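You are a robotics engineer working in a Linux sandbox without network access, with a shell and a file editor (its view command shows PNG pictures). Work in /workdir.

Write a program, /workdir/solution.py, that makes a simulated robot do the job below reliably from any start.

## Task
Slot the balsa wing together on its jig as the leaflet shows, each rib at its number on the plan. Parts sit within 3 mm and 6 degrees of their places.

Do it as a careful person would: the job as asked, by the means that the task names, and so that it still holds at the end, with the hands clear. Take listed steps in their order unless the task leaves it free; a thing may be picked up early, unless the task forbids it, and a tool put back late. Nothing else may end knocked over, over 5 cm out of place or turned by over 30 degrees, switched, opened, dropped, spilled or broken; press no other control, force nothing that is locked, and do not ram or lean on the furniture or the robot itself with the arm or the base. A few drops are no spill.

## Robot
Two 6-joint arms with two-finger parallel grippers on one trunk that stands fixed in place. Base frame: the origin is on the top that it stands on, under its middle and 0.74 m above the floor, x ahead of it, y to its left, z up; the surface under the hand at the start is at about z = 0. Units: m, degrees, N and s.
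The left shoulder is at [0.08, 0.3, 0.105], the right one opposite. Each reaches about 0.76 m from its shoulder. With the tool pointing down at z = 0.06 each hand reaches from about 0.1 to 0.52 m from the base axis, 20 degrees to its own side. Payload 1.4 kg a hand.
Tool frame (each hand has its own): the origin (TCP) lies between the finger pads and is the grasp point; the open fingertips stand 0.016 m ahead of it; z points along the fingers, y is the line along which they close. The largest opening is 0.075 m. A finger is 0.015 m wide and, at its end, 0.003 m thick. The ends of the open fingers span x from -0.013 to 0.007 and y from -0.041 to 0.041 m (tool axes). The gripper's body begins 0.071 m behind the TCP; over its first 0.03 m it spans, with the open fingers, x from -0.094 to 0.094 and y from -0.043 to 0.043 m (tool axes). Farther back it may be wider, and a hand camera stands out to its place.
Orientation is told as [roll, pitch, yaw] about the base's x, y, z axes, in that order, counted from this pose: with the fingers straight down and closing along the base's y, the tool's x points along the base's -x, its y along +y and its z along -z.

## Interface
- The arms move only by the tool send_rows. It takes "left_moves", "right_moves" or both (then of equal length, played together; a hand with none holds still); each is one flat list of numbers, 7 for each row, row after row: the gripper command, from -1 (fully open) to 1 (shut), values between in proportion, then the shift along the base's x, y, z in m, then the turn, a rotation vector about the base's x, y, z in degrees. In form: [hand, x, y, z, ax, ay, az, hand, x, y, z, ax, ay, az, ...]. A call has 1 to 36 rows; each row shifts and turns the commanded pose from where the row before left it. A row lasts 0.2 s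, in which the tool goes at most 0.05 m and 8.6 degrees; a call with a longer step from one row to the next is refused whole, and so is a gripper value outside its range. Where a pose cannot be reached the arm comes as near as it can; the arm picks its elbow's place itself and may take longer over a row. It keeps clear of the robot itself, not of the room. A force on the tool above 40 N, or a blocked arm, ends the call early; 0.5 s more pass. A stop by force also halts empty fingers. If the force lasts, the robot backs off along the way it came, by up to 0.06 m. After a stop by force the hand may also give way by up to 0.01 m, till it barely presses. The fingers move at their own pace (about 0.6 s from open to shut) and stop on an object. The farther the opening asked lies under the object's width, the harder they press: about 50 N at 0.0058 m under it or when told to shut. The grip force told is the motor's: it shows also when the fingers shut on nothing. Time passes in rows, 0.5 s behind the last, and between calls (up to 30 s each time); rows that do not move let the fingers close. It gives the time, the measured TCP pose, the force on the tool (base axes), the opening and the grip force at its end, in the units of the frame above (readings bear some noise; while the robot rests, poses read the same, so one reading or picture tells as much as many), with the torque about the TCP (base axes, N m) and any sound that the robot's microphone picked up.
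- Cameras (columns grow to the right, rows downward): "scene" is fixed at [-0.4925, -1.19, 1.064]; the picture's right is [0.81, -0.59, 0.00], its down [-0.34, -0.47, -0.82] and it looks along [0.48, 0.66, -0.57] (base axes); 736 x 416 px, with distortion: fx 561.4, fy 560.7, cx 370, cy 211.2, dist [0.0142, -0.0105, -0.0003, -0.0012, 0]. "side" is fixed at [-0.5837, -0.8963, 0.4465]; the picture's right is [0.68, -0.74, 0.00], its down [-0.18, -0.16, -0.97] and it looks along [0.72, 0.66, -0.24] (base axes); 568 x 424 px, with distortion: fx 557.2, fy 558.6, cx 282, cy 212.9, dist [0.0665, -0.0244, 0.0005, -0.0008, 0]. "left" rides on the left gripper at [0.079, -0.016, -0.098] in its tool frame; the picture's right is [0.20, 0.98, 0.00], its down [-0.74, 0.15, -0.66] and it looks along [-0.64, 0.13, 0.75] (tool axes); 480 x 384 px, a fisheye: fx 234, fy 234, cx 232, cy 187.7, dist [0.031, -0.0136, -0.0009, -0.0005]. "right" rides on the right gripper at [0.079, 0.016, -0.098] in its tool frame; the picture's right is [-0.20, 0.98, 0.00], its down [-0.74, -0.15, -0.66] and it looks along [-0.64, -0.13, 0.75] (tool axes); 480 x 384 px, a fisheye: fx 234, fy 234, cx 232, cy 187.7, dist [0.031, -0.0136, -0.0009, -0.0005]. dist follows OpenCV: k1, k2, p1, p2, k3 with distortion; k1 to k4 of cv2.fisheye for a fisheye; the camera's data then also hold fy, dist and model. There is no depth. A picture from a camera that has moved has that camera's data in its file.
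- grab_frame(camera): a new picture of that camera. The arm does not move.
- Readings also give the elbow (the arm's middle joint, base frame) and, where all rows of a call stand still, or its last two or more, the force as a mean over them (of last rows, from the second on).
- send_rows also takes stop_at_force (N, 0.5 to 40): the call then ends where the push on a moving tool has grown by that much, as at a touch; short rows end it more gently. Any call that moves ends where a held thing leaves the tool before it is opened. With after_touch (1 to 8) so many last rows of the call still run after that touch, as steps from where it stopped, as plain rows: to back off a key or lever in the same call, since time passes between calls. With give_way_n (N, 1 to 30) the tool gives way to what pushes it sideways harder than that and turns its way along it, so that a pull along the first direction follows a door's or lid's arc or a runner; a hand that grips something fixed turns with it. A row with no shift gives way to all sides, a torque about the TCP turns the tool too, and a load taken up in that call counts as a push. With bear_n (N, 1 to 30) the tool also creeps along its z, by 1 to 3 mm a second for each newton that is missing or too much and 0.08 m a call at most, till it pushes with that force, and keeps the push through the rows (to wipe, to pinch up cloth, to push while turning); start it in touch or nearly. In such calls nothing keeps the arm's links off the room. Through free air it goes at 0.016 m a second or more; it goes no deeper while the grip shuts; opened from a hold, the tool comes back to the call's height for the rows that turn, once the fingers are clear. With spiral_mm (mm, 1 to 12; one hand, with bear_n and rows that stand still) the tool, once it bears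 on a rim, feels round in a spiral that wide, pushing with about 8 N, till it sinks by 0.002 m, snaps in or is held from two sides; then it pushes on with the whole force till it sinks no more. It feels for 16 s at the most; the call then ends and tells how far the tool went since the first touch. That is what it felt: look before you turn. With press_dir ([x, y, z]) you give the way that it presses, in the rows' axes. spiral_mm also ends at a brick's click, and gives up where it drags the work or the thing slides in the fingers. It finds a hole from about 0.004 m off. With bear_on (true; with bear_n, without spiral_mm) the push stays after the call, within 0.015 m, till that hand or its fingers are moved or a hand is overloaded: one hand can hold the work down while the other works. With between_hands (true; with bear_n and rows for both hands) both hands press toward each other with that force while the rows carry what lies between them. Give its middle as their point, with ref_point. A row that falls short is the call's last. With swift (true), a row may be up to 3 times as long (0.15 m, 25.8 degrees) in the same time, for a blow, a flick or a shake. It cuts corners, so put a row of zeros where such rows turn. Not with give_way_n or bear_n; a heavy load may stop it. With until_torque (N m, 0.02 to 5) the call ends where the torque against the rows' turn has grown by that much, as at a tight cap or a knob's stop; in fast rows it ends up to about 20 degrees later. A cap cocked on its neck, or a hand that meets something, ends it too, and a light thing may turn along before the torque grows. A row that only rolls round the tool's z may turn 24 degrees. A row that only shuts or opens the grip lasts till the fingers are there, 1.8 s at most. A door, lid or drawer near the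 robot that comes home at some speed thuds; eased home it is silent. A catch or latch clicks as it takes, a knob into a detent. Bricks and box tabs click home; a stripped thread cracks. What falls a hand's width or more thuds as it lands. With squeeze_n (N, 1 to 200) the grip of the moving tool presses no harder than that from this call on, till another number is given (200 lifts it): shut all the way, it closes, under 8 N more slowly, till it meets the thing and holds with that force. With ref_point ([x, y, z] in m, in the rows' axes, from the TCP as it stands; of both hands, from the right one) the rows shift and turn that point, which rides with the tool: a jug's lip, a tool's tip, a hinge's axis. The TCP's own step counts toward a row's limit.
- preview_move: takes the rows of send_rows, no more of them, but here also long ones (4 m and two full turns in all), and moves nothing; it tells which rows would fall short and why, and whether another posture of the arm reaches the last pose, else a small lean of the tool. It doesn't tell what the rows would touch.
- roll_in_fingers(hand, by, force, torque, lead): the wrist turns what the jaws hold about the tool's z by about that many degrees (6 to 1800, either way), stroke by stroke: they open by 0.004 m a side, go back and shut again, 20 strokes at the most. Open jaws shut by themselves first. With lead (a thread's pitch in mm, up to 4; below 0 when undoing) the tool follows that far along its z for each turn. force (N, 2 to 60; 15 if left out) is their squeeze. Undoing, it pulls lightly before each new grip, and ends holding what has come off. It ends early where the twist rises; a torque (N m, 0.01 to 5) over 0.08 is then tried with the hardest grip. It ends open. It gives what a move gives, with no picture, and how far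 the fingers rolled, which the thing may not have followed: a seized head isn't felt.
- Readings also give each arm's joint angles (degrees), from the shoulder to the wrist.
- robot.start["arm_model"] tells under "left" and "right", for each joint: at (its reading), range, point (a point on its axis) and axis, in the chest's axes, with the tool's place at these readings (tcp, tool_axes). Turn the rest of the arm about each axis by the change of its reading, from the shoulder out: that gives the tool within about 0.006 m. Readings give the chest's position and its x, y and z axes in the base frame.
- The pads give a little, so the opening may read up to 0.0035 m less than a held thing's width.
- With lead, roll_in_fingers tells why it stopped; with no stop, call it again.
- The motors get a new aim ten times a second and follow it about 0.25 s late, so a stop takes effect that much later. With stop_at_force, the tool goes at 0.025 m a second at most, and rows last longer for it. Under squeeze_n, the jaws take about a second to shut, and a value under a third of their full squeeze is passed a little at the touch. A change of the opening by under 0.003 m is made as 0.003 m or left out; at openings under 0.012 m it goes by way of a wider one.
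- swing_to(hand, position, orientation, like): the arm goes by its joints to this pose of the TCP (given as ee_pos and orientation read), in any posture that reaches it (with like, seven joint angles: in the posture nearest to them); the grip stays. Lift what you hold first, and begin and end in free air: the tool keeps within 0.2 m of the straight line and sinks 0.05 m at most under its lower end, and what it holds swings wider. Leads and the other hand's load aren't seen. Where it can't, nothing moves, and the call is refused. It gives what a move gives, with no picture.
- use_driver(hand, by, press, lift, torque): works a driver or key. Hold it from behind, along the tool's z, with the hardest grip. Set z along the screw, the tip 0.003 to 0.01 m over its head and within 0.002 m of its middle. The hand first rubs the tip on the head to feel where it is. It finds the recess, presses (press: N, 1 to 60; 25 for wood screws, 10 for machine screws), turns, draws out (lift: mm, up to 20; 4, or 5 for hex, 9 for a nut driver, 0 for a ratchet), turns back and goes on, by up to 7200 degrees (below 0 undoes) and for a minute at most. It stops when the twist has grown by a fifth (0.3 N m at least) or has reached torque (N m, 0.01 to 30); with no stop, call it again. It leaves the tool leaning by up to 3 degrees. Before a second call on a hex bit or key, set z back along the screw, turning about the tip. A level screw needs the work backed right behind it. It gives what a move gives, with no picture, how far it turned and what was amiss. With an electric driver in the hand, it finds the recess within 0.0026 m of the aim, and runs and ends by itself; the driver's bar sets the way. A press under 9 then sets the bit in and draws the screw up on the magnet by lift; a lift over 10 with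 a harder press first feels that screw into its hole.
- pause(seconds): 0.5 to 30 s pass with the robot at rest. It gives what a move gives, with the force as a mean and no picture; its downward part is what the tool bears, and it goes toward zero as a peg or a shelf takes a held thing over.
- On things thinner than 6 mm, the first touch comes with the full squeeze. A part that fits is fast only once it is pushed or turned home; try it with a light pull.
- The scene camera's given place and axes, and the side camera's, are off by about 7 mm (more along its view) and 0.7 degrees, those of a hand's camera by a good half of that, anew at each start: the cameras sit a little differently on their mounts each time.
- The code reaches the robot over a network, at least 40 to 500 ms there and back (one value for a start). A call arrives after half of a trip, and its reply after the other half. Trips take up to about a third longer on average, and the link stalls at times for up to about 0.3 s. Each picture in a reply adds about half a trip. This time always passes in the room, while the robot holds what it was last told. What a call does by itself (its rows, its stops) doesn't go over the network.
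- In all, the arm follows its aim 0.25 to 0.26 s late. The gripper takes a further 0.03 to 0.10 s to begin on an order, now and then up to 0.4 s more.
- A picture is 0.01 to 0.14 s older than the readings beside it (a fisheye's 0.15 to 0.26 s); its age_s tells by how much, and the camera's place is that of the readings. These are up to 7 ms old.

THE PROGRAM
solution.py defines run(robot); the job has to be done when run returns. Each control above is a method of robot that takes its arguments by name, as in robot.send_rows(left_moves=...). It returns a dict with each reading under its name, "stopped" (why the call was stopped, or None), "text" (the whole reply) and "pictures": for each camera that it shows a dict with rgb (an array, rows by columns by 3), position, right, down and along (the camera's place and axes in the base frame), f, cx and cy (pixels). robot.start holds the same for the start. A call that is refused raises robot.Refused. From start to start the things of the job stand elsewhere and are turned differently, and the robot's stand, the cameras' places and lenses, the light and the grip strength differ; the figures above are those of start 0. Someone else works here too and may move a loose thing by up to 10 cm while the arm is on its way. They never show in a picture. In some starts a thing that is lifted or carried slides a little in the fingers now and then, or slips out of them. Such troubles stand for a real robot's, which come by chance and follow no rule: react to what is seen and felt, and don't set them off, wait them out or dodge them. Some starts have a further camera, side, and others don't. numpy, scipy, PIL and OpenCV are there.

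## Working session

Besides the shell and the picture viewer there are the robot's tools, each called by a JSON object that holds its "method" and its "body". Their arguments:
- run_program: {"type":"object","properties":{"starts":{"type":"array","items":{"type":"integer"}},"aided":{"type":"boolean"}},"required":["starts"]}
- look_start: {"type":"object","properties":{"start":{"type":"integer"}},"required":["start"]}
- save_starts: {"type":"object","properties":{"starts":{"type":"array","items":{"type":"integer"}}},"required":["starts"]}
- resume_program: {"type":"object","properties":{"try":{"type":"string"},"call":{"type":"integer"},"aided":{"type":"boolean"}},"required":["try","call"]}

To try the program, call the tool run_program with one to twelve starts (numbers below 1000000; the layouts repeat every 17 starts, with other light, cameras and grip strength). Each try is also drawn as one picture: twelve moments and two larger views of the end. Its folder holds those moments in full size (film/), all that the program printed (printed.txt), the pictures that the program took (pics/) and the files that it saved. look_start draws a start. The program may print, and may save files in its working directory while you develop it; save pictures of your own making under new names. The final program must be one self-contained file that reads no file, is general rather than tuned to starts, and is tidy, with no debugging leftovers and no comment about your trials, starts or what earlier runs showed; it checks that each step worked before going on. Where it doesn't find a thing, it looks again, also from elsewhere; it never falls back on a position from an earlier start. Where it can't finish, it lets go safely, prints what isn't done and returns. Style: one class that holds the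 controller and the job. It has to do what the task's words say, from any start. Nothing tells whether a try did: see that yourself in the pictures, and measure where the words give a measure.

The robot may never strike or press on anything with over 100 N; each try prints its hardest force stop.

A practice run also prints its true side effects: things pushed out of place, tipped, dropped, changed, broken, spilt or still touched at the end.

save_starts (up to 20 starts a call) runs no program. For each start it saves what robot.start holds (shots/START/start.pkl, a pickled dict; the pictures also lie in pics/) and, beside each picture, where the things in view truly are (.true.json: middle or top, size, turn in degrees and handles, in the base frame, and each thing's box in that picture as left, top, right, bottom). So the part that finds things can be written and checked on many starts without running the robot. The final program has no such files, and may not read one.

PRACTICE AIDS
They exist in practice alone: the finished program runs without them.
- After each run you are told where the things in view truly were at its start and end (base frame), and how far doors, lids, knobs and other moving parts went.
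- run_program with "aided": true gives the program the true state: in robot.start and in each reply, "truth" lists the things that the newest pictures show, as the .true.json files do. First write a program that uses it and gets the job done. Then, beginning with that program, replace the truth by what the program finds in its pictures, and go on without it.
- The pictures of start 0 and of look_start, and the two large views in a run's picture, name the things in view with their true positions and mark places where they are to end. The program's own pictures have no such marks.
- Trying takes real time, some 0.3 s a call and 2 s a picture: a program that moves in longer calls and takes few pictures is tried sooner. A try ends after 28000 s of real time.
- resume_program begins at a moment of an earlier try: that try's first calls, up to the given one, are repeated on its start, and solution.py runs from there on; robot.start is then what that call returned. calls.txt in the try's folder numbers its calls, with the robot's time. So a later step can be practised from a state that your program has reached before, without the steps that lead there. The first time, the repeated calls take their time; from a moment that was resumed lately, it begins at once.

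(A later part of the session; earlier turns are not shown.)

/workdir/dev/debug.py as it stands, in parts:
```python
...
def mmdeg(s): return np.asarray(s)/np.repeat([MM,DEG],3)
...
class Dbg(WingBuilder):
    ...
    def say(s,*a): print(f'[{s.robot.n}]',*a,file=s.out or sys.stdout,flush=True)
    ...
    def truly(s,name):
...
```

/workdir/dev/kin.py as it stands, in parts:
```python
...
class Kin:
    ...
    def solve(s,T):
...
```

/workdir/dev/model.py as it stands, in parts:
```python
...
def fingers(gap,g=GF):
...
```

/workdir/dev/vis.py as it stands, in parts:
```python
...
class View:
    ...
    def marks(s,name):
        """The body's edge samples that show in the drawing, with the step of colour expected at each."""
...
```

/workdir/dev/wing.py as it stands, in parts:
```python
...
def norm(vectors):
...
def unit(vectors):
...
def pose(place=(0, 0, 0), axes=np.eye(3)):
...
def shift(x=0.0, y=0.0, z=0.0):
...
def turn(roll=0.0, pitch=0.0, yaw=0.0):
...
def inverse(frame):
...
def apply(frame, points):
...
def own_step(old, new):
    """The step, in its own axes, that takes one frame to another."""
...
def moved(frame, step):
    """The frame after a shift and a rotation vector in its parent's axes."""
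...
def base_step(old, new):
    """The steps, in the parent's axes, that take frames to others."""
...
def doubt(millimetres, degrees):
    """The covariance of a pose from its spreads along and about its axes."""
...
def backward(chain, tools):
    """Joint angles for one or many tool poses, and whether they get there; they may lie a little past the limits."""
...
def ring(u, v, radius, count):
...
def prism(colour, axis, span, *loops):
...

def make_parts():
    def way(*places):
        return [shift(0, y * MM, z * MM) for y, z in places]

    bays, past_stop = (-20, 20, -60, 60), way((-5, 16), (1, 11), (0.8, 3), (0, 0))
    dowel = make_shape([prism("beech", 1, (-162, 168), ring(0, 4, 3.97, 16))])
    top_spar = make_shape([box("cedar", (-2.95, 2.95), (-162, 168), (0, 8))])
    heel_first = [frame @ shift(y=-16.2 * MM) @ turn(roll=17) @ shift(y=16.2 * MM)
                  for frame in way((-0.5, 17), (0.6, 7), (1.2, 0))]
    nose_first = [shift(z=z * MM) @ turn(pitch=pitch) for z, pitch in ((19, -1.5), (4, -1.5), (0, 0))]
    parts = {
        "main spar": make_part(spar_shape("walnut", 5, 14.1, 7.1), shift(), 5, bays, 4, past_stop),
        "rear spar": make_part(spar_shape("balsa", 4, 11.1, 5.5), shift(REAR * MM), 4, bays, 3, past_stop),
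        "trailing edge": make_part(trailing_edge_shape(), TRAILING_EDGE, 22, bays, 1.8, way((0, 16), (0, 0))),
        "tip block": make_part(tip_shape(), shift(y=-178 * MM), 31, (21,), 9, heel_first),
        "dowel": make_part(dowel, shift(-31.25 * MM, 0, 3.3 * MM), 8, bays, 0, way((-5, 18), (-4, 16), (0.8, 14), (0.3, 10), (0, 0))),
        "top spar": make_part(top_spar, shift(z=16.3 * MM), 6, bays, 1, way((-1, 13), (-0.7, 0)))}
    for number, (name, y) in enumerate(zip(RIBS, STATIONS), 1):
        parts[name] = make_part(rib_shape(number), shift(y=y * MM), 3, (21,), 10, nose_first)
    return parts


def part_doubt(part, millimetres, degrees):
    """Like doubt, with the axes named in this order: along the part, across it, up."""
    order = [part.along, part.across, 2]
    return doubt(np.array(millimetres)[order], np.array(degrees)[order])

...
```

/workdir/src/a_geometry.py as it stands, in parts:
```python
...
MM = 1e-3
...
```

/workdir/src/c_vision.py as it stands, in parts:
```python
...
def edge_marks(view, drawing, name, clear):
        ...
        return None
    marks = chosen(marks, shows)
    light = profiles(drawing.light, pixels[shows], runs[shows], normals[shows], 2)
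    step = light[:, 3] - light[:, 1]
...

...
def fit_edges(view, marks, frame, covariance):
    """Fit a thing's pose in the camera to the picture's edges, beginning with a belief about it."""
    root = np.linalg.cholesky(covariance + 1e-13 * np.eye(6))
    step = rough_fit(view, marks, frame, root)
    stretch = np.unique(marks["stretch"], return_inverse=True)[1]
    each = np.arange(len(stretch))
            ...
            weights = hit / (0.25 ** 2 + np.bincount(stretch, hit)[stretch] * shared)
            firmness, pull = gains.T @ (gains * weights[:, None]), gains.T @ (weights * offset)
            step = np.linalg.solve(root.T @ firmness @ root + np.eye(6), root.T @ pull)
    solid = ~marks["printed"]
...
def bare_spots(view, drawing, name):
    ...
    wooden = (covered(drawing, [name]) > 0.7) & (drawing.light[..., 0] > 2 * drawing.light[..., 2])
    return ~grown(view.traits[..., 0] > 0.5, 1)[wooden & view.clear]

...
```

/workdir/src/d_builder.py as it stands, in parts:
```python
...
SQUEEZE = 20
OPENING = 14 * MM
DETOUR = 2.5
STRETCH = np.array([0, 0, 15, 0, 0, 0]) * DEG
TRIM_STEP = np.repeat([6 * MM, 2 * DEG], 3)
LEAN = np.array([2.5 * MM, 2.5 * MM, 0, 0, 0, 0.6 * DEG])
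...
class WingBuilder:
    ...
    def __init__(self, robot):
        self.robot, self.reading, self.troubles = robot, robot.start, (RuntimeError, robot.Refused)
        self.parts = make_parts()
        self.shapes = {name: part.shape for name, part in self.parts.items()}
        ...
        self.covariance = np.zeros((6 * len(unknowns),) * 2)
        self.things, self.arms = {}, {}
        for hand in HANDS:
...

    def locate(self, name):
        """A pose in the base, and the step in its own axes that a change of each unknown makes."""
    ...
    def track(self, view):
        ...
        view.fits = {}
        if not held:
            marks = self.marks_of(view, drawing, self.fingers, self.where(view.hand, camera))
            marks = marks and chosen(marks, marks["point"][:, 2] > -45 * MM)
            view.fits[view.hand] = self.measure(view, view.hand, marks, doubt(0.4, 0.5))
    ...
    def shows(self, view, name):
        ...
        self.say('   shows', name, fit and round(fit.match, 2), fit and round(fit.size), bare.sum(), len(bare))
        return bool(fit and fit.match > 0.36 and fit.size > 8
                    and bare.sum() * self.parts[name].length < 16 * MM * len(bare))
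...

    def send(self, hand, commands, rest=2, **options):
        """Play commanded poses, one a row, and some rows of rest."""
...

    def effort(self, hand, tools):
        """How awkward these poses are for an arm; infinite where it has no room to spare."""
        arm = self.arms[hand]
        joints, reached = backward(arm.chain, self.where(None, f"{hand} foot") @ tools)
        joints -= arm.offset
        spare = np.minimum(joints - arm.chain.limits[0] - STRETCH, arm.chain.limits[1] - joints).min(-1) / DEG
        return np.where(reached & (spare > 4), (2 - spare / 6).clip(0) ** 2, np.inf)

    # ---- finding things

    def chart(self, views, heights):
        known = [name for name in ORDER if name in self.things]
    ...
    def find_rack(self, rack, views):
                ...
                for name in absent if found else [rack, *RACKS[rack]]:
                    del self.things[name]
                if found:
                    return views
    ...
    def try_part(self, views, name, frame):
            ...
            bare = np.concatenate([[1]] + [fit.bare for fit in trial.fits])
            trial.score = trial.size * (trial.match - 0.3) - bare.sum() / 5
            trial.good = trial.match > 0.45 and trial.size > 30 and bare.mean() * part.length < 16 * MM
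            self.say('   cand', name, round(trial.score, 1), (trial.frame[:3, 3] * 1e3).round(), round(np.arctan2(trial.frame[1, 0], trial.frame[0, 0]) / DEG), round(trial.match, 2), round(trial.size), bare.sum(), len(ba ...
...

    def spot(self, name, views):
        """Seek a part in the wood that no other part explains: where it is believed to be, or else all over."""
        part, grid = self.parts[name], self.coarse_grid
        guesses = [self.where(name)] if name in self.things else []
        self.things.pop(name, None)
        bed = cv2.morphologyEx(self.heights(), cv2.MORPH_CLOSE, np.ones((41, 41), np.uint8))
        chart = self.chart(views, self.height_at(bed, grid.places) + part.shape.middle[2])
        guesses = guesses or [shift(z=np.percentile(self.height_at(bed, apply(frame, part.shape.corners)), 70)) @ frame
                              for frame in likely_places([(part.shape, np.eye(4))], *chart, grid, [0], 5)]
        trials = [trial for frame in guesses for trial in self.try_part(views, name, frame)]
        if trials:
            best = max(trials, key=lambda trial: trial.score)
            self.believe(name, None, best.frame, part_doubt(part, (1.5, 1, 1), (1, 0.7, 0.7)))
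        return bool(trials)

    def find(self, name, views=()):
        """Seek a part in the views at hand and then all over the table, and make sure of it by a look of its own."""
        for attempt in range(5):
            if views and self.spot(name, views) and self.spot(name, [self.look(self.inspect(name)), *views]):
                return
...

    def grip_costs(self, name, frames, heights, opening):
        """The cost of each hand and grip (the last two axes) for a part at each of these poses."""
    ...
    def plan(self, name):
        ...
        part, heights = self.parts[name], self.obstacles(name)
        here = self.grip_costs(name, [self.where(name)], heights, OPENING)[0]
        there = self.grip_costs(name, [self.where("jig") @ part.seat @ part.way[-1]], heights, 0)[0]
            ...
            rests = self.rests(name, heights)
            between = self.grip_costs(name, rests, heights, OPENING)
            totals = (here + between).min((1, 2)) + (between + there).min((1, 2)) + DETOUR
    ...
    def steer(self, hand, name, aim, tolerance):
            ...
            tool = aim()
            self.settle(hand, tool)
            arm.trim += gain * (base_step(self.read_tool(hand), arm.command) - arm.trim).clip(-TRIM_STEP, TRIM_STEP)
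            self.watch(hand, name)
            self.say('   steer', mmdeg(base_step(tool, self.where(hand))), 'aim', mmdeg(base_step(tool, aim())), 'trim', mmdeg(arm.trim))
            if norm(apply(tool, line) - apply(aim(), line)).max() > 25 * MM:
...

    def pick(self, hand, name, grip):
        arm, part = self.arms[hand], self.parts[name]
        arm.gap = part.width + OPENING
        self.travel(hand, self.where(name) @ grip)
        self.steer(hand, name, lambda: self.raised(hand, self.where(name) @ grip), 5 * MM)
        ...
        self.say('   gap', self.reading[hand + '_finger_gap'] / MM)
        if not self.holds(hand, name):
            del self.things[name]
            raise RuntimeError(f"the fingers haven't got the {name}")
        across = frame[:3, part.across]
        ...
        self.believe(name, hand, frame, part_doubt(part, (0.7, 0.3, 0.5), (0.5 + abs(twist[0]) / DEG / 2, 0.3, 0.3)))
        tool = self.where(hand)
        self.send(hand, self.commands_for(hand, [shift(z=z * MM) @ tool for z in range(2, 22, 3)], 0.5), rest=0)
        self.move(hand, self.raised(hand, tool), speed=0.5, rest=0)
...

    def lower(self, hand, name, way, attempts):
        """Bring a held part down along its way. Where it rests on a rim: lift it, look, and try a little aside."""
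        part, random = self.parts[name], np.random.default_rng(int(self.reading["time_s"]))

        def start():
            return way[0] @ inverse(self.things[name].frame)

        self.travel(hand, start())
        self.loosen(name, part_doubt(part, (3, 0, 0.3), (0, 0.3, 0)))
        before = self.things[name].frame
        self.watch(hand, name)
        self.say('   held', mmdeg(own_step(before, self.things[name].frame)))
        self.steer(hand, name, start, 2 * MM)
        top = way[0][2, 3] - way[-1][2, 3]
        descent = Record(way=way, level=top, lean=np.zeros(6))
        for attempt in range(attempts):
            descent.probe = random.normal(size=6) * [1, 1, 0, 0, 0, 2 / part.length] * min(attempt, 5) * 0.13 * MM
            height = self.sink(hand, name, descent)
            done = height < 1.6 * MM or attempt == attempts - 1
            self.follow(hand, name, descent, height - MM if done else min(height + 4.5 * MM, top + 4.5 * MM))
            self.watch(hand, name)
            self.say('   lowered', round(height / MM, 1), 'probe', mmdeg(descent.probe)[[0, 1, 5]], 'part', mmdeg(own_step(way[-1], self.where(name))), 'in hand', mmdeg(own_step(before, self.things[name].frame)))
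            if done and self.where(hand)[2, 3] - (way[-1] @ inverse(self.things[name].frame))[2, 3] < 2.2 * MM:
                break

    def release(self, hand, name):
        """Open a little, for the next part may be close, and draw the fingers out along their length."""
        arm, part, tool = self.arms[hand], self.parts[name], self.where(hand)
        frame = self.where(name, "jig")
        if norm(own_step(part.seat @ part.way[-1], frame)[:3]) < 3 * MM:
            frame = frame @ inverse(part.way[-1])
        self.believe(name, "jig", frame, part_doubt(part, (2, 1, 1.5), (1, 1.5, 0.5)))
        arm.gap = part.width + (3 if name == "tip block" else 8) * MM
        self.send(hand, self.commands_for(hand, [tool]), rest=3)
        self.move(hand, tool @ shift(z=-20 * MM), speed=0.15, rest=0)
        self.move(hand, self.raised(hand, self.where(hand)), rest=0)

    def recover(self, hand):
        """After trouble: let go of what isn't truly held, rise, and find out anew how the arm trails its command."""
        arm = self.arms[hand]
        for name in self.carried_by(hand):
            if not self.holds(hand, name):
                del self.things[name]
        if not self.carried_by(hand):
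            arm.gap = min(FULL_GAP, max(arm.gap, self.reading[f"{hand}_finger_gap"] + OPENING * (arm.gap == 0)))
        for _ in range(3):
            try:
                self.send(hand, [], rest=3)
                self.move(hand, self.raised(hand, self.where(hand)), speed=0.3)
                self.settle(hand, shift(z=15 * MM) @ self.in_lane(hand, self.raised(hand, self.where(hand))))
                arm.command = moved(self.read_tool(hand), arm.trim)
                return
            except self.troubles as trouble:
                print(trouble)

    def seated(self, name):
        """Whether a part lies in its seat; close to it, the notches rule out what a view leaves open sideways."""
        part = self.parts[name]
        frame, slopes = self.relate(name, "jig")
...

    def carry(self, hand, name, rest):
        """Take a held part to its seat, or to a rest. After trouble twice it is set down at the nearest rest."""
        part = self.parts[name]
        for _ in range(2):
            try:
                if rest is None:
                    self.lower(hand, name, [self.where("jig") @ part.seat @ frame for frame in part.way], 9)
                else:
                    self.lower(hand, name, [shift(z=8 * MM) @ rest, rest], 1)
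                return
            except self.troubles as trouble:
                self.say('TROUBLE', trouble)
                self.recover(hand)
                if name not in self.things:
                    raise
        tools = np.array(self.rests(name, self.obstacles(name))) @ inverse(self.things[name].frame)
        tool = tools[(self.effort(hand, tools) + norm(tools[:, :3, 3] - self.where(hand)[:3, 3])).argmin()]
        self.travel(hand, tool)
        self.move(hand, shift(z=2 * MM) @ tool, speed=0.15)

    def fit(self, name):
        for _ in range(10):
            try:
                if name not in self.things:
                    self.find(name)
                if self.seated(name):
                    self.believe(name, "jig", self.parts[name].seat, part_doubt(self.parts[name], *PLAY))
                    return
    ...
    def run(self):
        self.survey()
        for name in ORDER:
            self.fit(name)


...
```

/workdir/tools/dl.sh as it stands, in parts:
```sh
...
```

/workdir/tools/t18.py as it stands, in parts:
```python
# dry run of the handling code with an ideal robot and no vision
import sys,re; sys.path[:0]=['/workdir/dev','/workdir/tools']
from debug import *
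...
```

```bash
cd /workdir && cat > /tmp/e.py <<'E'
import sys; sys.path.insert(0,'/workdir/tools')
from ed import *
# --- vision: outlines may look a little too wide or narrow all round
sub(C,'''    marks = chosen(marks, shows)
    light = profiles''','''    marks = chosen(dict(marks, outward=own[0] * 1.0 - own[1]), shows)
    light = profiles''')
sub(C,'''    """Fit a thing's pose in the camera to the picture's edges, beginning with a belief about it."""''',
'''    """Fit a thing's pose in the camera to the picture's edges, beginning with a belief about it.

    Blur and shade let an outline look swollen or shrunk; that much of it is not taken for a change of distance.
    """''')
sub(C,'''            firmness, pull = gains.T @ (gains * weights[:, None]), gains.T @ (weights * offset)
''','''            swell = weights * marks["outward"] / np.sqrt(weights @ marks["outward"] ** 2 + 1 / 0.3 ** 2)
            firmness = gains.T @ (gains * weights[:, None]) - np.outer(swell @ gains, swell @ gains)
            pull = gains.T @ (weights * offset - swell * (swell @ offset))
''')
sub(C,'''    return ~grown(view.traits[..., 0] > 0.5, 1)[wooden & view.clear]''','''    return ~grown((view.traits[..., 0] > 0.5) | (view.light.max(2) < 2), 1)[wooden & view.clear]''')
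sub(D,'fit.match > 0.36 and','fit.match > 0.22 and')
sub(D,'trial.match > 0.45 and','trial.match > 0.33 and')
sub(D,'trial.size * (trial.match - 0.3)','trial.size * (trial.match - 0.25)')
# --- parts
defn(B,'make_part','''
def make_part(shape, seat, width, holds, way, plain=False):
    """A part with its seat on the jig, the ways to hold it and the way into its seat.

    It is pinched across its width at one of the holds (best first), each a place along it and the fingertips' height
    above its foot. The way lists its poses in the seat's axes, beginning in free air. A plain stick goes in either
    way round, and only the root stop tells its place lengthwise.
    """
    size = np.ptp(shape.corners, axis=0)
    along, grips, costs, askew = int(size.argmax()), [], [], []
    for (place, height), flip, pitch, roll in product(holds, (0, 180), range(-40, 41, 10),
                                                      (0, -18, 18) if width > 25 else (0,)):
        tip = np.eye(3)[along] * place + [0, 0, height + 8 * abs(np.sin(pitch * DEG)) * (height < 6)]
        grips.append(pose(tip * MM) @ turn(roll, pitch, flip - 90 * along) @ DOWN @ shift(3 * MM, 0, -FINGERTIP))
        costs.append(25 * ((place - holds[0][0]) * MM / size.max()) ** 2 + (pitch / 20) ** 2 + abs(roll) / 3)
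        askew.append(roll != 0)
    return Record(shape=shape, seat=shift(z=BOARD * MM) @ seat, width=width * MM, length=size.max(), along=along,
                  across=1 - along, grips=np.array(grips), costs=np.array(costs), askew=np.array(askew), way=way,
                  plain=plain)
''')
defn(B,'make_parts','''
def make_parts():
    def way(*places):
        return [shift(0, y * MM, z * MM) for y, z in places]

    def bays(height):
        return [(y, height) for y in (-20, 20, -60, 60)]

    dowel = make_shape([prism("beech", 1, (-162, 168), ring(0, 4, 3.97, 16))])
    top_spar = make_shape([box("cedar", (-2.95, 2.95), (-162, 168), (0, 8))])
    past_stop = way((-5, 16), (1, 11), (0.8, 3), (0, 0))
    heel_first = [frame @ shift(y=-16.2 * MM) @ turn(roll=17) @ shift(y=16.2 * MM)
                  for frame in way((-0.5, 17), (0.6, 7), (1.2, 0))]
    nose_first = [shift(z=z * MM) @ turn(pitch=pitch) for z, pitch in ((19, -1.5), (4, -1.5), (0, 0))]
    parts = {
        "main spar": make_part(spar_shape("walnut", 5, 14.1, 7.1), shift(), 5, bays(4), past_stop),
        "rear spar": make_part(spar_shape("balsa", 4, 11.1, 5.5), shift(REAR * MM), 4, bays(3), past_stop),
        "trailing edge": make_part(trailing_edge_shape(), TRAILING_EDGE, 22, bays(1.8), way((0, 16), (0, 0))),
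        "tip block": make_part(tip_shape(), shift(y=-178 * MM), 31, [(21, 9)], heel_first),
        "dowel": make_part(dowel, shift(-31.25 * MM, 0, 3.3 * MM), 8, bays(0), way((-5, 18), (-4, 0)), plain=True),
        "top spar": make_part(top_spar, shift(z=16.3 * MM), 6, bays(1), way((-5, 14), (-4, 0)), plain=True)}
    for number, (name, y) in enumerate(zip(RIBS, STATIONS), 1):
        holds = [(21, 10), (rib_tail(number) - 30, 6)]
        parts[name] = make_part(rib_shape(number), shift(y=y * MM), 3, holds[:1 + (number == 1)], nose_first)
    return parts
''')
# --- builder
sub(D,'OPENING = 14 * MM\n','OPENINGS = np.array([14, 8, 5]) * MM\n')
sub(D,'STRETCH = np.array([0, 0, 15, 0, 0, 0]) * DEG\n','')
sub(D,'self.things, self.arms = {}, {}','self.things, self.last_seen, self.arms = {}, {}, {}')
sub(D,'''    def locate(self, name):''','''    def forget(self, name):
        self.last_seen[name] = self.where(name)
        del self.things[name]

    def locate(self, name):''')
defn(D,'effort','''
    def effort(self, hand, tools):
        """How awkward these poses are for an arm; infinite where it has no room to spare."""
        arm = self.arms[hand]
        joints, reached = backward(arm.chain, self.where(None, f"{hand} foot") @ tools)
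        joints -= arm.offset
        spare = np.minimum(joints - arm.chain.limits[0], arm.chain.limits[1] - joints).min(-1) / DEG
        elbow = joints[..., 2] / DEG
        return np.where(reached & (spare > 5) & (elbow > 20),
                        (2.4 - spare / 6).clip(0) ** 2 + (2 - elbow / 35).clip(0) ** 2, np.inf)
''')
defn(D,'spot','''
    def spot(self, name, views):
        """Seek a part in the wood that no other part explains: where it is believed to be, or else all over."""
        part, grid, all_over = self.parts[name], self.coarse_grid, name not in self.things
        if not all_over:
            self.forget(name)
        guesses = [self.last_seen[name]] if name in self.last_seen else []
        bed = cv2.morphologyEx(self.heights(), cv2.MORPH_CLOSE, np.ones((41, 41), np.uint8))
        chart = self.chart(views, self.height_at(bed, grid.places) + part.shape.middle[2])
        if all_over:
            guesses += [self.where("jig") @ part.seat] * len(guesses)
            guesses += [shift(z=np.percentile(self.height_at(bed, apply(frame, part.shape.corners)), 70)) @ frame
                        for frame in likely_places([(part.shape, np.eye(4))], *chart, grid, [0], 5)]
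        trials = [trial for frame in guesses for trial in self.try_part(views, name, frame)]
        if trials:
            best = max(trials, key=lambda trial: trial.score)
            self.believe(name, None, best.frame, part_doubt(part, (1.5, 1, 1), (1, 0.7, 0.7)))
        return bool(trials)
''')
defn(D,'grip_costs','''
    def clashes(self, tools, gap, heights):
        """How deep (mm) the gripper would dig into what stands on the table at each of these poses."""
        hull = np.vstack([shape.samples["point"][::2] + [0, side * gap / 2, 0] for side, shape in self.fingers.items()])
        hull = np.vstack([hull[hull[:, 2] > -15 * MM], GRIPPER_BODY])
        points = hull @ np.swapaxes(tools[..., :3, :3], -1, -2) + tools[..., None, :3, 3]
        return (self.height_at(heights, points) - points[..., 2]).max(-1).clip(0) / MM

    def gap_for(self, name, tool, openings):
        """The gap with the widest of these openings round a part that its neighbours leave room for."""
        gaps, heights = self.parts[name].width + openings, self.obstacles(name)
        return min(gaps, key=lambda gap: self.clashes(tool, gap, heights) - gap / (10 * MM))

    def grip_costs(self, name, frames, heights, opening):
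        """The cost of each hand and grip (the last two axes) for a part at each of these poses."""
        part = self.parts[name]
        tools = (np.array(frames)[:, None] @ part.grips).reshape(-1, 4, 4)
        high = tools.copy()
        high[:, 2, 3] += np.repeat([HEADROOM - apply(frame, part.shape.corners)[:, 2].min() for frame in frames],
                                   len(part.grips))
        clashes = self.clashes(tools, part.width + opening, heights)
        costs = np.array([self.effort(hand, tools) + self.effort(hand, high) + clashes for hand in HANDS])
        return np.swapaxes(costs.reshape(2, len(frames), -1), 0, 1) + part.costs / 2
''')
sub(D,'heights, OPENING)[0]','heights, OPENINGS[0])[0]')
sub(D,'rests, heights, OPENING)','rests, heights, OPENINGS[0])')
sub(D,'''        if not held:
            del self.things[name]
''','''        if not held:
            self.forget(name)
''')
sub(D,'''            self.settle(hand, tool)
            arm.trim +=''','''            self.settle(hand, tool)
            if self.bearing(hand) > 12:
                raise RuntimeError(f"the {hand} hand has come down on something")
            arm.trim +=''')
sub(D,'''    def send(self, hand''','''    def bearing(self, hand):
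        return self.reading[f"{hand}_contact_force"][2]

    def send(self, hand''')
sub(D,'''    def pick(self, hand, name, grip):
        arm, part = self.arms[hand], self.parts[name]
        arm.gap = part.width + OPENING
''','''    def grasp(self, hand, name, grip):
        arm, part = self.arms[hand], self.parts[name]
        arm.gap = self.gap_for(name, self.where(name) @ grip, OPENINGS)
''')
sub(D,'''            del self.things[name]
            raise RuntimeError(f"the fingers''','''            self.forget(name)
            raise RuntimeError(f"the fingers''')
sub(D,'''        tool = self.where(hand)
        self.send(hand, self.commands_for(hand, [shift(z=z * MM)''','''
    def lift(self, hand, name):
        tool = self.where(hand)
        self.send(hand, self.commands_for(hand, [shift(z=z * MM)''')
defn(D,'follow','''
    def follow(self, hand, name, descent, level, wiggle=0):
        """Go to a level on a held part's way and learn from the sideways lag. Gives the height and the lag."""
        reach, rows = self.parts[name].length / 2, 32 if wiggle else 6
        tools = np.array(descent.way[::-1]) @ inverse(self.things[name].frame)
        steps = base_step(np.broadcast_to(tools[0], tools.shape), tools)

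        def on_way(height):
            step = np.array([np.interp(height, steps[:, 2], column) for column in steps.T])
            return np.r_[step[:2], height, step[3:]] + descent.probe

        phases = np.linspace(0, np.pi, rows)[:, None]
        sways = wiggle * (2 * np.sin(phases)).clip(0, 1) * np.sin(phases * [10, 8, 0, 0, 0, 6]) * [1, 1, 0, 0, 0, 1.5 / reach]
        path = [moved(tools[0], on_way(height) + descent.lean + sway)
                for height, sway in zip(np.interp(range(rows), [-1, 2], [descent.level, level]), sways)]
        self.send(hand, self.commands_for(hand, path, (np.arange(rows)[::-1] / 4).clip(0, 0.6)), rest=0)
        step = base_step(tools[0], self.where(hand))
        lag = on_way(max(level, step[2] - MM)) - step
        descent.level, descent.lean = level, (descent.lean + 0.5 * lag).clip(-LEAN, LEAN)
        self.say('     down', round(level / MM, 1), mmdeg(step), 'lean', mmdeg(descent.lean)[[0, 1, 5]], 'W' * bool(wiggle), self.bearing(hand))
        return step[2], norm(lag[:2]) + abs(lag[5]) * reach
''')
defn(D,'sink','''
    def sink(self, hand, name, descent, height):
        """Let a held part down a little at a time till it bears on something. Gives the height at which it does."""
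        stalls = 0
        while stalls < (1 if height < MM else 2 if self.bearing(hand) > 3.5 else 4) and height > -3 * MM:
            earlier = height
            height = self.follow(hand, name, descent, height - (3.3 + 1.5 * stalls) * MM)[0]
            stalls = stalls + 1 if earlier - height < 0.6 * MM or self.bearing(hand) > 7 else 0
        return height

    def work_in(self, hand, name, descent, height):
        """Wiggle a part under a light push, so that its notches find their mates, and let it down farther."""
        return self.sink(hand, name, descent, self.follow(hand, name, descent, height - 2 * MM, 2.2 * MM)[0])

    def ease(self, hand, name, descent, height):
        """Take the push off a part that is down. A plain stick is then slid up to the root stop."""
        self.follow(hand, name, descent, height - 0.5 * MM)
        if self.parts[name].plain and self.near_seat(name) and height < 4 * MM:
            tool, rootward = self.where(hand), self.where("jig")[:3, 1]
            path = [pose(rootward * far * MM) @ tool for far in (1, 2, 3, 4, 5, 6, 7, 8, 9, 9, 9)]
            self.send(hand, self.commands_for(hand, path, 0.5), rest=0)
            self.say('   slid', mmdeg(base_step(tool, self.where(hand))), self.reading[hand + '_contact_force'])
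''')
defn(D,'lower','''
    def lower(self, hand, name, way, attempts):
        """Bring a held part down along its way. Where it stays on a rim: lift it, look, and try a little aside."""
        part, random = self.parts[name], np.random.default_rng(int(self.reading["time_s"]))

        def start():
            return way[0] @ inverse(self.things[name].frame)

        self.travel(hand, start())
        self.loosen(name, part_doubt(part, (3, 0, 0.3), (0, 0.3, 0)))
        before = self.things[name].frame
        self.watch(hand, name)
        self.say('   held', mmdeg(own_step(before, self.things[name].frame)))
        self.steer(hand, name, start, 2 * MM)
        descent = Record(way=way, level=way[0][2, 3] - way[-1][2, 3], lean=np.zeros(6), probe=np.zeros(6))
        for attempt in range(1, attempts + 1):
            for _ in range(3):
                height, lag = self.follow(hand, name, descent, descent.level - 0.7 * MM)
                if lag < 0.9 * MM:
                    break
            height = self.sink(hand, name, descent, height)
            if attempts > 1 and height > 1.2 * MM:
                height = self.work_in(hand, name, descent, height)
            self.say('   lowered', round(height / MM, 1), 'probe', mmdeg(descent.probe)[[0, 1, 5]], 'part', mmdeg(own_step(way[-1], self.where(name))), 'in hand', mmdeg(own_step(before, self.things[name].frame)))
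            if height < (1.8 + 0.7 * attempt) * MM or attempt == attempts:
                break
            descent.lean /= 2
            self.follow(hand, name, descent, height + 4.5 * MM)
            self.loosen(name, part_doubt(part, (0.3, 0, 0.3), (0, 0.7, 0)))
            self.watch(hand, name)
            descent.probe = random.normal(size=6) * [1, 1, 0, 0, 0, 2 / part.length] * 0.2 * MM * attempt
        self.ease(hand, name, descent, height)

    def press_home(self, hand, name):
        """Work in a part that was pinched where it stuck on its way into the seat."""
        way = self.where("jig") @ self.parts[name].seat @ self.parts[name].way
        height = self.where(hand)[2, 3] - (way[-1] @ inverse(self.things[name].frame))[2, 3]
        descent = Record(way=way, level=height, lean=np.zeros(6), probe=np.zeros(6))
        self.ease(hand, name, descent, self.work_in(hand, name, descent, height))
''')
defn(D,'release','''
    def release(self, hand, name):
        """Open a little, for the next part may be close, and draw the fingers out along their length."""
        arm, part, tool = self.arms[hand], self.parts[name], self.where(hand)
        frame = self.where(name, "jig")
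        if norm(own_step(part.seat @ part.way[-1], frame)[[part.across, 2]]) < 3 * MM and self.near_seat(name):
            frame = part.seat
        self.believe(name, "jig", frame, part_doubt(part, (2, 1, 1.5), (1, 1.5, 0.5)))
        self.send(hand, self.commands_for(hand, [tool]), rest=0)
        arm.gap = self.gap_for(name, tool, OPENINGS[1:]) if name != "tip block" else part.width + 3 * MM
        self.send(hand, [], rest=3)
        self.move(hand, tool @ shift(z=-20 * MM), speed=0.15, rest=0)
        self.move(hand, self.raised(hand, self.where(hand)), rest=0)
''')
sub(D,'''            if not self.holds(hand, name):
                del self.things[name]
''','''            if not self.holds(hand, name):
                self.forget(name)
''')
sub(D,'OPENING * (arm.gap == 0)','OPENINGS[1] * (arm.gap == 0)')
defn(D,'seated','''
    def near_seat(self, name):
        part = self.parts[name]
        return name in self.things and norm(apply(self.where(name, "jig"), part.shape.corners)
                                            - apply(part.seat, part.shape.corners)).max() < 14 * MM

    def seated(self, name):
        """Whether a part lies in its seat; close to it, the notches rule out what a view leaves open sideways."""
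        part, middle = self.parts[name], shift(*self.shapes[name].middle)
        if part.plain and self.where(name, "jig")[1, 1] < 0:
            self.believe(name, None, self.where(name) @ middle @ turn(yaw=180) @ inverse(middle), doubt(1, 0.5))
        frame, slopes = self.relate(name, "jig")
        step, covariance, guided = own_step(part.seat, frame), slopes @ self.covariance @ slopes.T, [part.across, 5]
        notched = step - covariance[:, guided] @ np.linalg.solve(covariance[np.ix_(guided, guided)], step[guided])
        free, notched = (norm(s[:3] + np.cross(s[3:], part.shape.corners)).max() for s in (step, notched))
        self.say('state', name, mmdeg(step), round(free / MM, 1), round(notched / MM, 1), 'truth', self.truly(name))
        return free < 6 * MM and min(free, notched) < 2.6 * MM
''')
sub(D,'''[self.where("jig") @ part.seat @ frame for frame in part.way], 9)''','''self.where("jig") @ part.seat @ part.way, 6)''')
defn(D,'fit','''
    def check(self, name):
        """Look at a part; where it is near its seat but doesn't seem to be in it, look from elsewhere too."""
        self.watch(self.inspect(name), name)
        if self.near_seat(name) and not self.seated(name):
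            self.watch(self.inspect(name, afresh=True), name)

    def fit(self, name):
        """Bring a part into its seat from wherever it is, unless a look shows it there."""
        pressed = False
        for _ in range(10):
            try:
                if name not in self.things:
                    self.find(name)
                if self.things[name].parent == "jig" or self.near_seat(name):
                    self.check(name)
                if self.seated(name):
                    self.believe(name, "jig", self.parts[name].seat, part_doubt(self.parts[name], *PLAY))
                    return
                built_in = any(map(self.near_seat, ORDER[ORDER.index(name) + 1:]))
                pressed = self.near_seat(name) and name != "tip block" and (built_in or not pressed)
                hand, grip, rest = self.plan(name)
                self.grasp(hand, name, grip)
                if pressed:
                    self.press_home(hand, name)
                else:
                    self.lift(hand, name)
                    self.carry(hand, name, rest)
                self.release(hand, name)
            except self.troubles as trouble:
                self.say('TROUBLE', trouble)
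                print(trouble)
                for hand in HANDS:
                    if not self.arms[hand].parked:
                        self.recover(hand)
        raise LookupError(f"the {name} doesn't go into its seat")
''')
defn(D,'inspect','''
    def inspect(self, name, afresh=False):
        """Bring an open hand to where its camera sees a part best; afresh, from a side that no camera is on."""
        shape, frame = self.shapes[name], self.where(name)
        middle = apply(frame, shape.middle)
        tools = [shift(*middle[:2]) @ turn(yaw=yaw) @ shift(x, y, 0.09) @ DOWN
                 for x, y, yaw in product(np.arange(-0.15, 0.1, 0.04), np.arange(-0.16, 0.17, 0.04), range(-150, 151, 30))]
        tools, options = [tool for tool in tools if 0.17 < tool[0, 3] < 0.43], []
        sides = unit(np.array([self.where(f"{hand} camera")[:3, 3] for hand in HANDS]) - middle)
        for hand, arm in self.arms.items():
            for tool, effort in zip(tools, self.effort(hand, tools)):
                camera = tool @ arm.mount
                if effort < np.inf and not (afresh and max(sides @ unit(camera[:3, 3] - middle)) > 0.85):
                    merit = visibility(arm.lens, arm.clear, camera, shape, frame)
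                    options.append((merit / (4 + arm.parked + effort), hand, tool))
        _, hand, tool = max(options, key=lambda option: option[0])
        self.arms[hand].gap = FULL_GAP
        self.travel(hand, tool)
        return hand
''')
sub(D,'''        self.survey()
        for name in ORDER:
            self.fit(name)
''','''        """Fit the parts in the leaflet's order, and go over them all once more."""
        left_to_do = list(ORDER)
        try:
            self.survey()
            while left_to_do:
                self.fit(left_to_do[0])
                left_to_do.pop(0)
            for name in ORDER[:-1]:
                self.fit(name)
            print("The wing is slotted together.")
        except (LookupError, *self.troubles) as trouble:
            print(f"Not done, for {trouble}. Left to fit: {', '.join(left_to_do) or 'nothing'}.")
        for hand in HANDS:
            try:
                self.park(hand)
            except self.troubles as trouble:
                print(trouble)
''')
E
python /tmp/e.py && ./mk && cat tools/t18.py | head -60
```

```text
# dry run of the handling code with an ideal robot and no vision
import sys,re; sys.path[:0]=['/workdir/dev','/workdir/tools']
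from debug import *
run,st,n=int(sys.argv[1]),sys.argv[2],int(sys.argv[3])
R=Replay(run,st); b,h,_=at(0,0,n,R); b.out=open('/tmp/o.txt','w')
class Fake:
    Refused=ValueError; n=0; truth={}; rows=0
    def __init__(s): s.cmd={h:b.arms[h].command.copy() for h in HANDS}; s.r=dict(b.reading); s.r['text']=''; s.far=0
    def dump(s,e): pass
    def send_rows(s,**a):
        s.n+=1
        for h in HANDS:
            for r in np.array(a.get(h+'_moves',[])).reshape(-1,7):
                assert norm(r[1:4])<=.05 and norm(r[4:])<=8.6 and abs(r[0])<=1,r
                s.cmd[h]=moved(s.cmd[h],r[1:]*np.repeat([1,DEG],3)); s.rows+=1
                s.r[h+'_finger_gap']=(1-r[0])/2*.075 if r[0]<1 else b.parts[s.name].width-.0005
            s.r[h+'_ee_pos']=s.cmd[h][:3,3]; s.r[h+'_orientation']=Rotation.from_matrix((s.cmd[h]@DOWN)[:3,:3]).as_euler('xyz',degrees=True)
        return dict(s.r)
b.robot=F=Fake(); b.watch=lambda *a:None; b.troubles=(RuntimeError,)
for name in ORDER:
    F.name=name; t=time.process_time(); n0,r0=F.n,F.rows
    b.fit(name); print(name,F.n-n0,F.rows-r0,round(time.process_time()-t,1),end='; ')
b.out.close(); os.system("echo; grep -E 'plan|TROU' /tmp/o.txt")
```

```bash
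cd /workdir && cat > /tmp/e.py <<'E'
import sys; sys.path.insert(0,'/workdir/tools')
from ed import *
sub(B,'way((-5, 18), (-4, 0))','way((-4, 18), (-3.5, 0))')
sub(B,'way((-5, 14), (-4, 0))','way((-4, 14), (-3.5, 0))')
defn(D,'release','''
    def give_up_hold(self, hand, name):
        """Set the fingers to open a little, for the next part may be close, and expect the part to settle."""
        part, frame = self.parts[name], self.where(name, "jig")
        if self.near_seat(name) and norm(own_step(part.seat @ part.way[-1], frame)[[part.across, 2]]) < 3 * MM:
            frame = part.seat
        tilts = 1 + part.width / (6 * MM), 7 * MM / part.length / DEG, 0.5
        self.believe(name, "jig", frame, part_doubt(part, (2, 1, 1.5), tilts))
        self.arms[hand].gap = self.gap_for(name, self.where(hand), OPENINGS[1:] if name != "tip block" else [3 * MM])

    def release(self, hand, name):
        """Take the strain off the arm, open, and draw the fingers out along their length."""
        tool = self.where(hand)
        self.send(hand, self.commands_for(hand, [tool]), rest=0)
        self.give_up_hold(hand, name)
        self.send(hand, [], rest=3)
        self.move(hand, tool @ shift(z=-20 * MM), speed=0.15, rest=0)
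        self.move(hand, self.raised(hand, self.where(hand)), rest=0)
''')
sub(D,'self.parts[name].width + openings, self','np.add(self.parts[name].width, openings), self')
defn(D,'recover','''
    def recover(self, hand):
        """After trouble: let go of what is in its notches or isn't truly held, rise, and come to rest in free air."""
        arm = self.arms[hand]
        for name in self.carried_by(hand):
            if self.near_seat(name, 8 * MM):
                self.give_up_hold(hand, name)
            elif not self.holds(hand, name):
                self.forget(name)
        if arm.gap == 0 and not self.carried_by(hand):
            arm.gap = min(FULL_GAP, self.reading[f"{hand}_finger_gap"] + OPENINGS[0])
        for _ in range(3):
            try:
                self.send(hand, [], rest=3)
                self.move(hand, self.raised(hand, self.where(hand)), speed=0.3)
                self.settle(hand, shift(z=15 * MM) @ self.in_lane(hand, self.raised(hand, self.where(hand))))
                arm.command = moved(self.read_tool(hand), arm.trim)
                return
            except self.troubles as trouble:
                print(trouble)
''')
defn(D,'near_seat','''
    def near_seat(self, name, limit=14 * MM):
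        part = self.parts[name]
        return name in self.things and norm(apply(self.where(name, "jig") - part.seat, part.shape.corners)).max() < limit
''')
defn(D,'carry','''
    def carry(self, hand, name, rest):
        """Take a held part to its seat, or to a rest; after trouble, once more if it is still held."""
        part = self.parts[name]
        for last in (False, True):
            try:
                if rest is None:
                    return self.lower(hand, name, self.where("jig") @ part.seat @ part.way, 6)
                return self.lower(hand, name, [shift(z=8 * MM) @ rest, rest], 1)
            except self.troubles as trouble:
                self.say('TROUBLE', trouble)
                self.recover(hand)
                if last or not self.carried_by(hand):
                    raise

    def put_down(self, hand):
        """Set what a hand still holds on the nearest free place."""
        for name in self.carried_by(hand):
            tools = np.array(self.rests(name, self.obstacles(name))) @ inverse(self.things[name].frame)
            tool = tools[(self.effort(hand, tools) + norm(tools[:, :3, 3] - self.where(hand)[:3, 3])).argmin()]
            self.travel(hand, tool)
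            for height in np.arange(20, -5, -3) * MM:
                self.move(hand, shift(z=height) @ tool, speed=0.2, rest=0)
                if self.bearing(hand) > 4:
                    break
            self.release(hand, name)
''')
sub(D,'''                if name not in self.things:
                    self.find(name)
                if self.things''','''                for hand in HANDS:
                    self.put_down(hand)
                if name not in self.things:
                    self.find(name)
                if self.things''')
sub(D,'''            try:
                self.park(hand)
''','''            try:
                self.put_down(hand)
                self.park(hand)
''')
E
python /tmp/e.py && ./mk && python - <<'E'
import re
s=open('/workdir/tools/t18.py').read()
s=s.replace("""            s.r[h+'_ee_pos']=s.cmd[h][:3,3]; s.r[h+'_orientation']=Rotation.from_matrix((s.cmd[h]@DOWN)[:3,:3]).as_euler('xyz',degrees=True)
""","""            s.r[h+'_ee_pos']=s.cmd[h][:3,3]; s.r[h+'_orientation']=Rotation.from_matrix((s.cmd[h]@DOWN)[:3,:3]).as_euler('xyz',degrees=True); s.r[h+'_contact_force']=[0,0,0]
""").replace("b.troubles=(RuntimeError,)","b.troubles=(RuntimeError,); b.sink=lambda h,n,d,z:b.follow(h,n,d,0)[0]; b.lower0=b.lower")
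open('/workdir/tools/t18.py','w').write(s)
E
grep -n "plan main" runs/012_start2/dbg.txt runs/012_start13/dbg.txt runs/012_start11/dbg.txt| cut -c1-80; tools/dl.sh 12 13 60 100 "look" 30 | tail -12 | tr '\n' ' '
```

```text
runs/012_start2/dbg.txt:77:[50] plan main spar left grip 4 0.0 direct 0.0 None
runs/012_start2/dbg.txt:120:[81] plan main spar left grip 4 0.0 direct 0.0 None
runs/012_start2/dbg.txt:163:[112] plan main spar left grip 4 0.0 direct 0.0 None
runs/012_start2/dbg.txt:206:[143] plan main spar left grip 4 0.0 direct 0.0 None
runs/012_start2/dbg.txt:249:[174] plan main spar left grip 4 0.0 direct 0.0 None
runs/012_start2/dbg.txt:292:[205] plan main spar left grip 4 0.0 direct 0.0 None
runs/012_start2/dbg.txt:335:[236] plan main spar left grip 4 0.0 direct 0.0 None
runs/012_start2/dbg.txt:378:[267] plan main spar left grip 4 0.0 direct 0.0 None
runs/012_start2/dbg.txt:421:[298] plan main spar left grip 4 0.0 direct 0.0 None
runs/012_start2/dbg.txt:464:[329] plan main spar left grip 4 0.0 direct 0.0 None
runs/012_start13/dbg.txt:77:[49] plan main spar left grip 41 0.9 direct 0.9 None
runs/012_start11/dbg.txt:49:[47] plan main spar left grip 4 0.0 direct 0.0 None
[62] look l ji:81/149 masp:66/ [65] look l ji:81/134 masp:68/ [68] look l ji:80/135 masp:69/ [78] look l ji:84/105 masp:53/ [83] look l le:75/82 ji:74/292 [87] look l le:48/70 stra:33/1 [90] look l le:32/73! stra:25/ [95] look l ji:82/138 rira:58/ [98] look l ji:84/124 masp:61/ 
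```

```bash
cd /workdir && python tools/t18.py 12 13 49 2>&1 | tail -32 | cut -c1-200; python tools/t18.py 12 11 47 2>&1 | grep -E "rib [123]|tip|TROU|Error" | cut -c1-120
```

```text
[0] plan main spar left grip 41 1.2 direct 1.2 None
[20] plan rear spar left grip 4 0.0 direct 0.0 None
[39] plan trailing edge left grip 4 0.0 direct 0.0 None
[58] plan rib 1 right grip 13 0.0 direct 4.8 (array([235.73, -24.29,  12.  ]), -90)
[78] plan rib 1 left grip 4 0.0 direct 0.0 None
[98] plan rib 2 right grip 13 0.0 direct 2.7 (array([235.73, -26.54,  12.  ]), -90)
[118] plan rib 2 left grip 4 0.0 direct 0.0 None
[138] plan rib 3 right grip 13 0.0 direct inf (array([235.72, -28.79,  12.  ]), -90)
[158] plan rib 3 left grip 4 0.0 direct 0.0 None
[178] plan rib 4 left grip 1 2.3 direct 2.3 None
[197] plan rib 5 right grip 3 1.1 direct 1.1 None
[217] plan rib 6 right grip 4 1.8 direct 1.8 None
[237] plan rib 7 right grip 4 0.1 direct 0.1 None
[257] plan rib 8 right grip 4 0.0 direct 0.0 None
[277] plan rib 9 right grip 4 0.0 direct 0.0 None
[297] plan tip block right grip 18 2.7 direct 2.7 None
[317] plan dowel left grip 13 0.0 direct inf (array([444.16, 178.77,   0.  ]), 0)
[337] plan dowel left grip 3 1.0 direct 1.0 None
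[357] plan top spar left grip 4 0.0 direct 0.0 None
main spar 20 153 0.9; rear spar 19 130 0.6; trailing edge 19 139 0.6; rib 1 40 303 1.5; rib 2 40 299 1.4; rib 3 40 320 1.5; rib 4 19 150 0.9; rib 5 20 174 1.0; rib 6 20 173 0.8; rib 7 20 171 0.7; rib 
[57] plan rib 1 right grip 15 1.3 direct 1.3 None
[77] plan rib 2 right grip 2 1.1 direct 1.1 None
[97] plan rib 3 right grip 3 0.3 direct 0.3 None
[236] plan tip block right grip 36 0.4 direct inf (array([463.1 , -93.34,   0.  ]), -87)
[255] plan tip block right grip 15 4.9 direct 4.9 None
main spar 19 137 0.7; rear spar 19 137 0.6; trailing edge 19 132 0.6; rib 1 20 155 0.6; rib 2 20 170 0.6; rib 3 20 169 0
```

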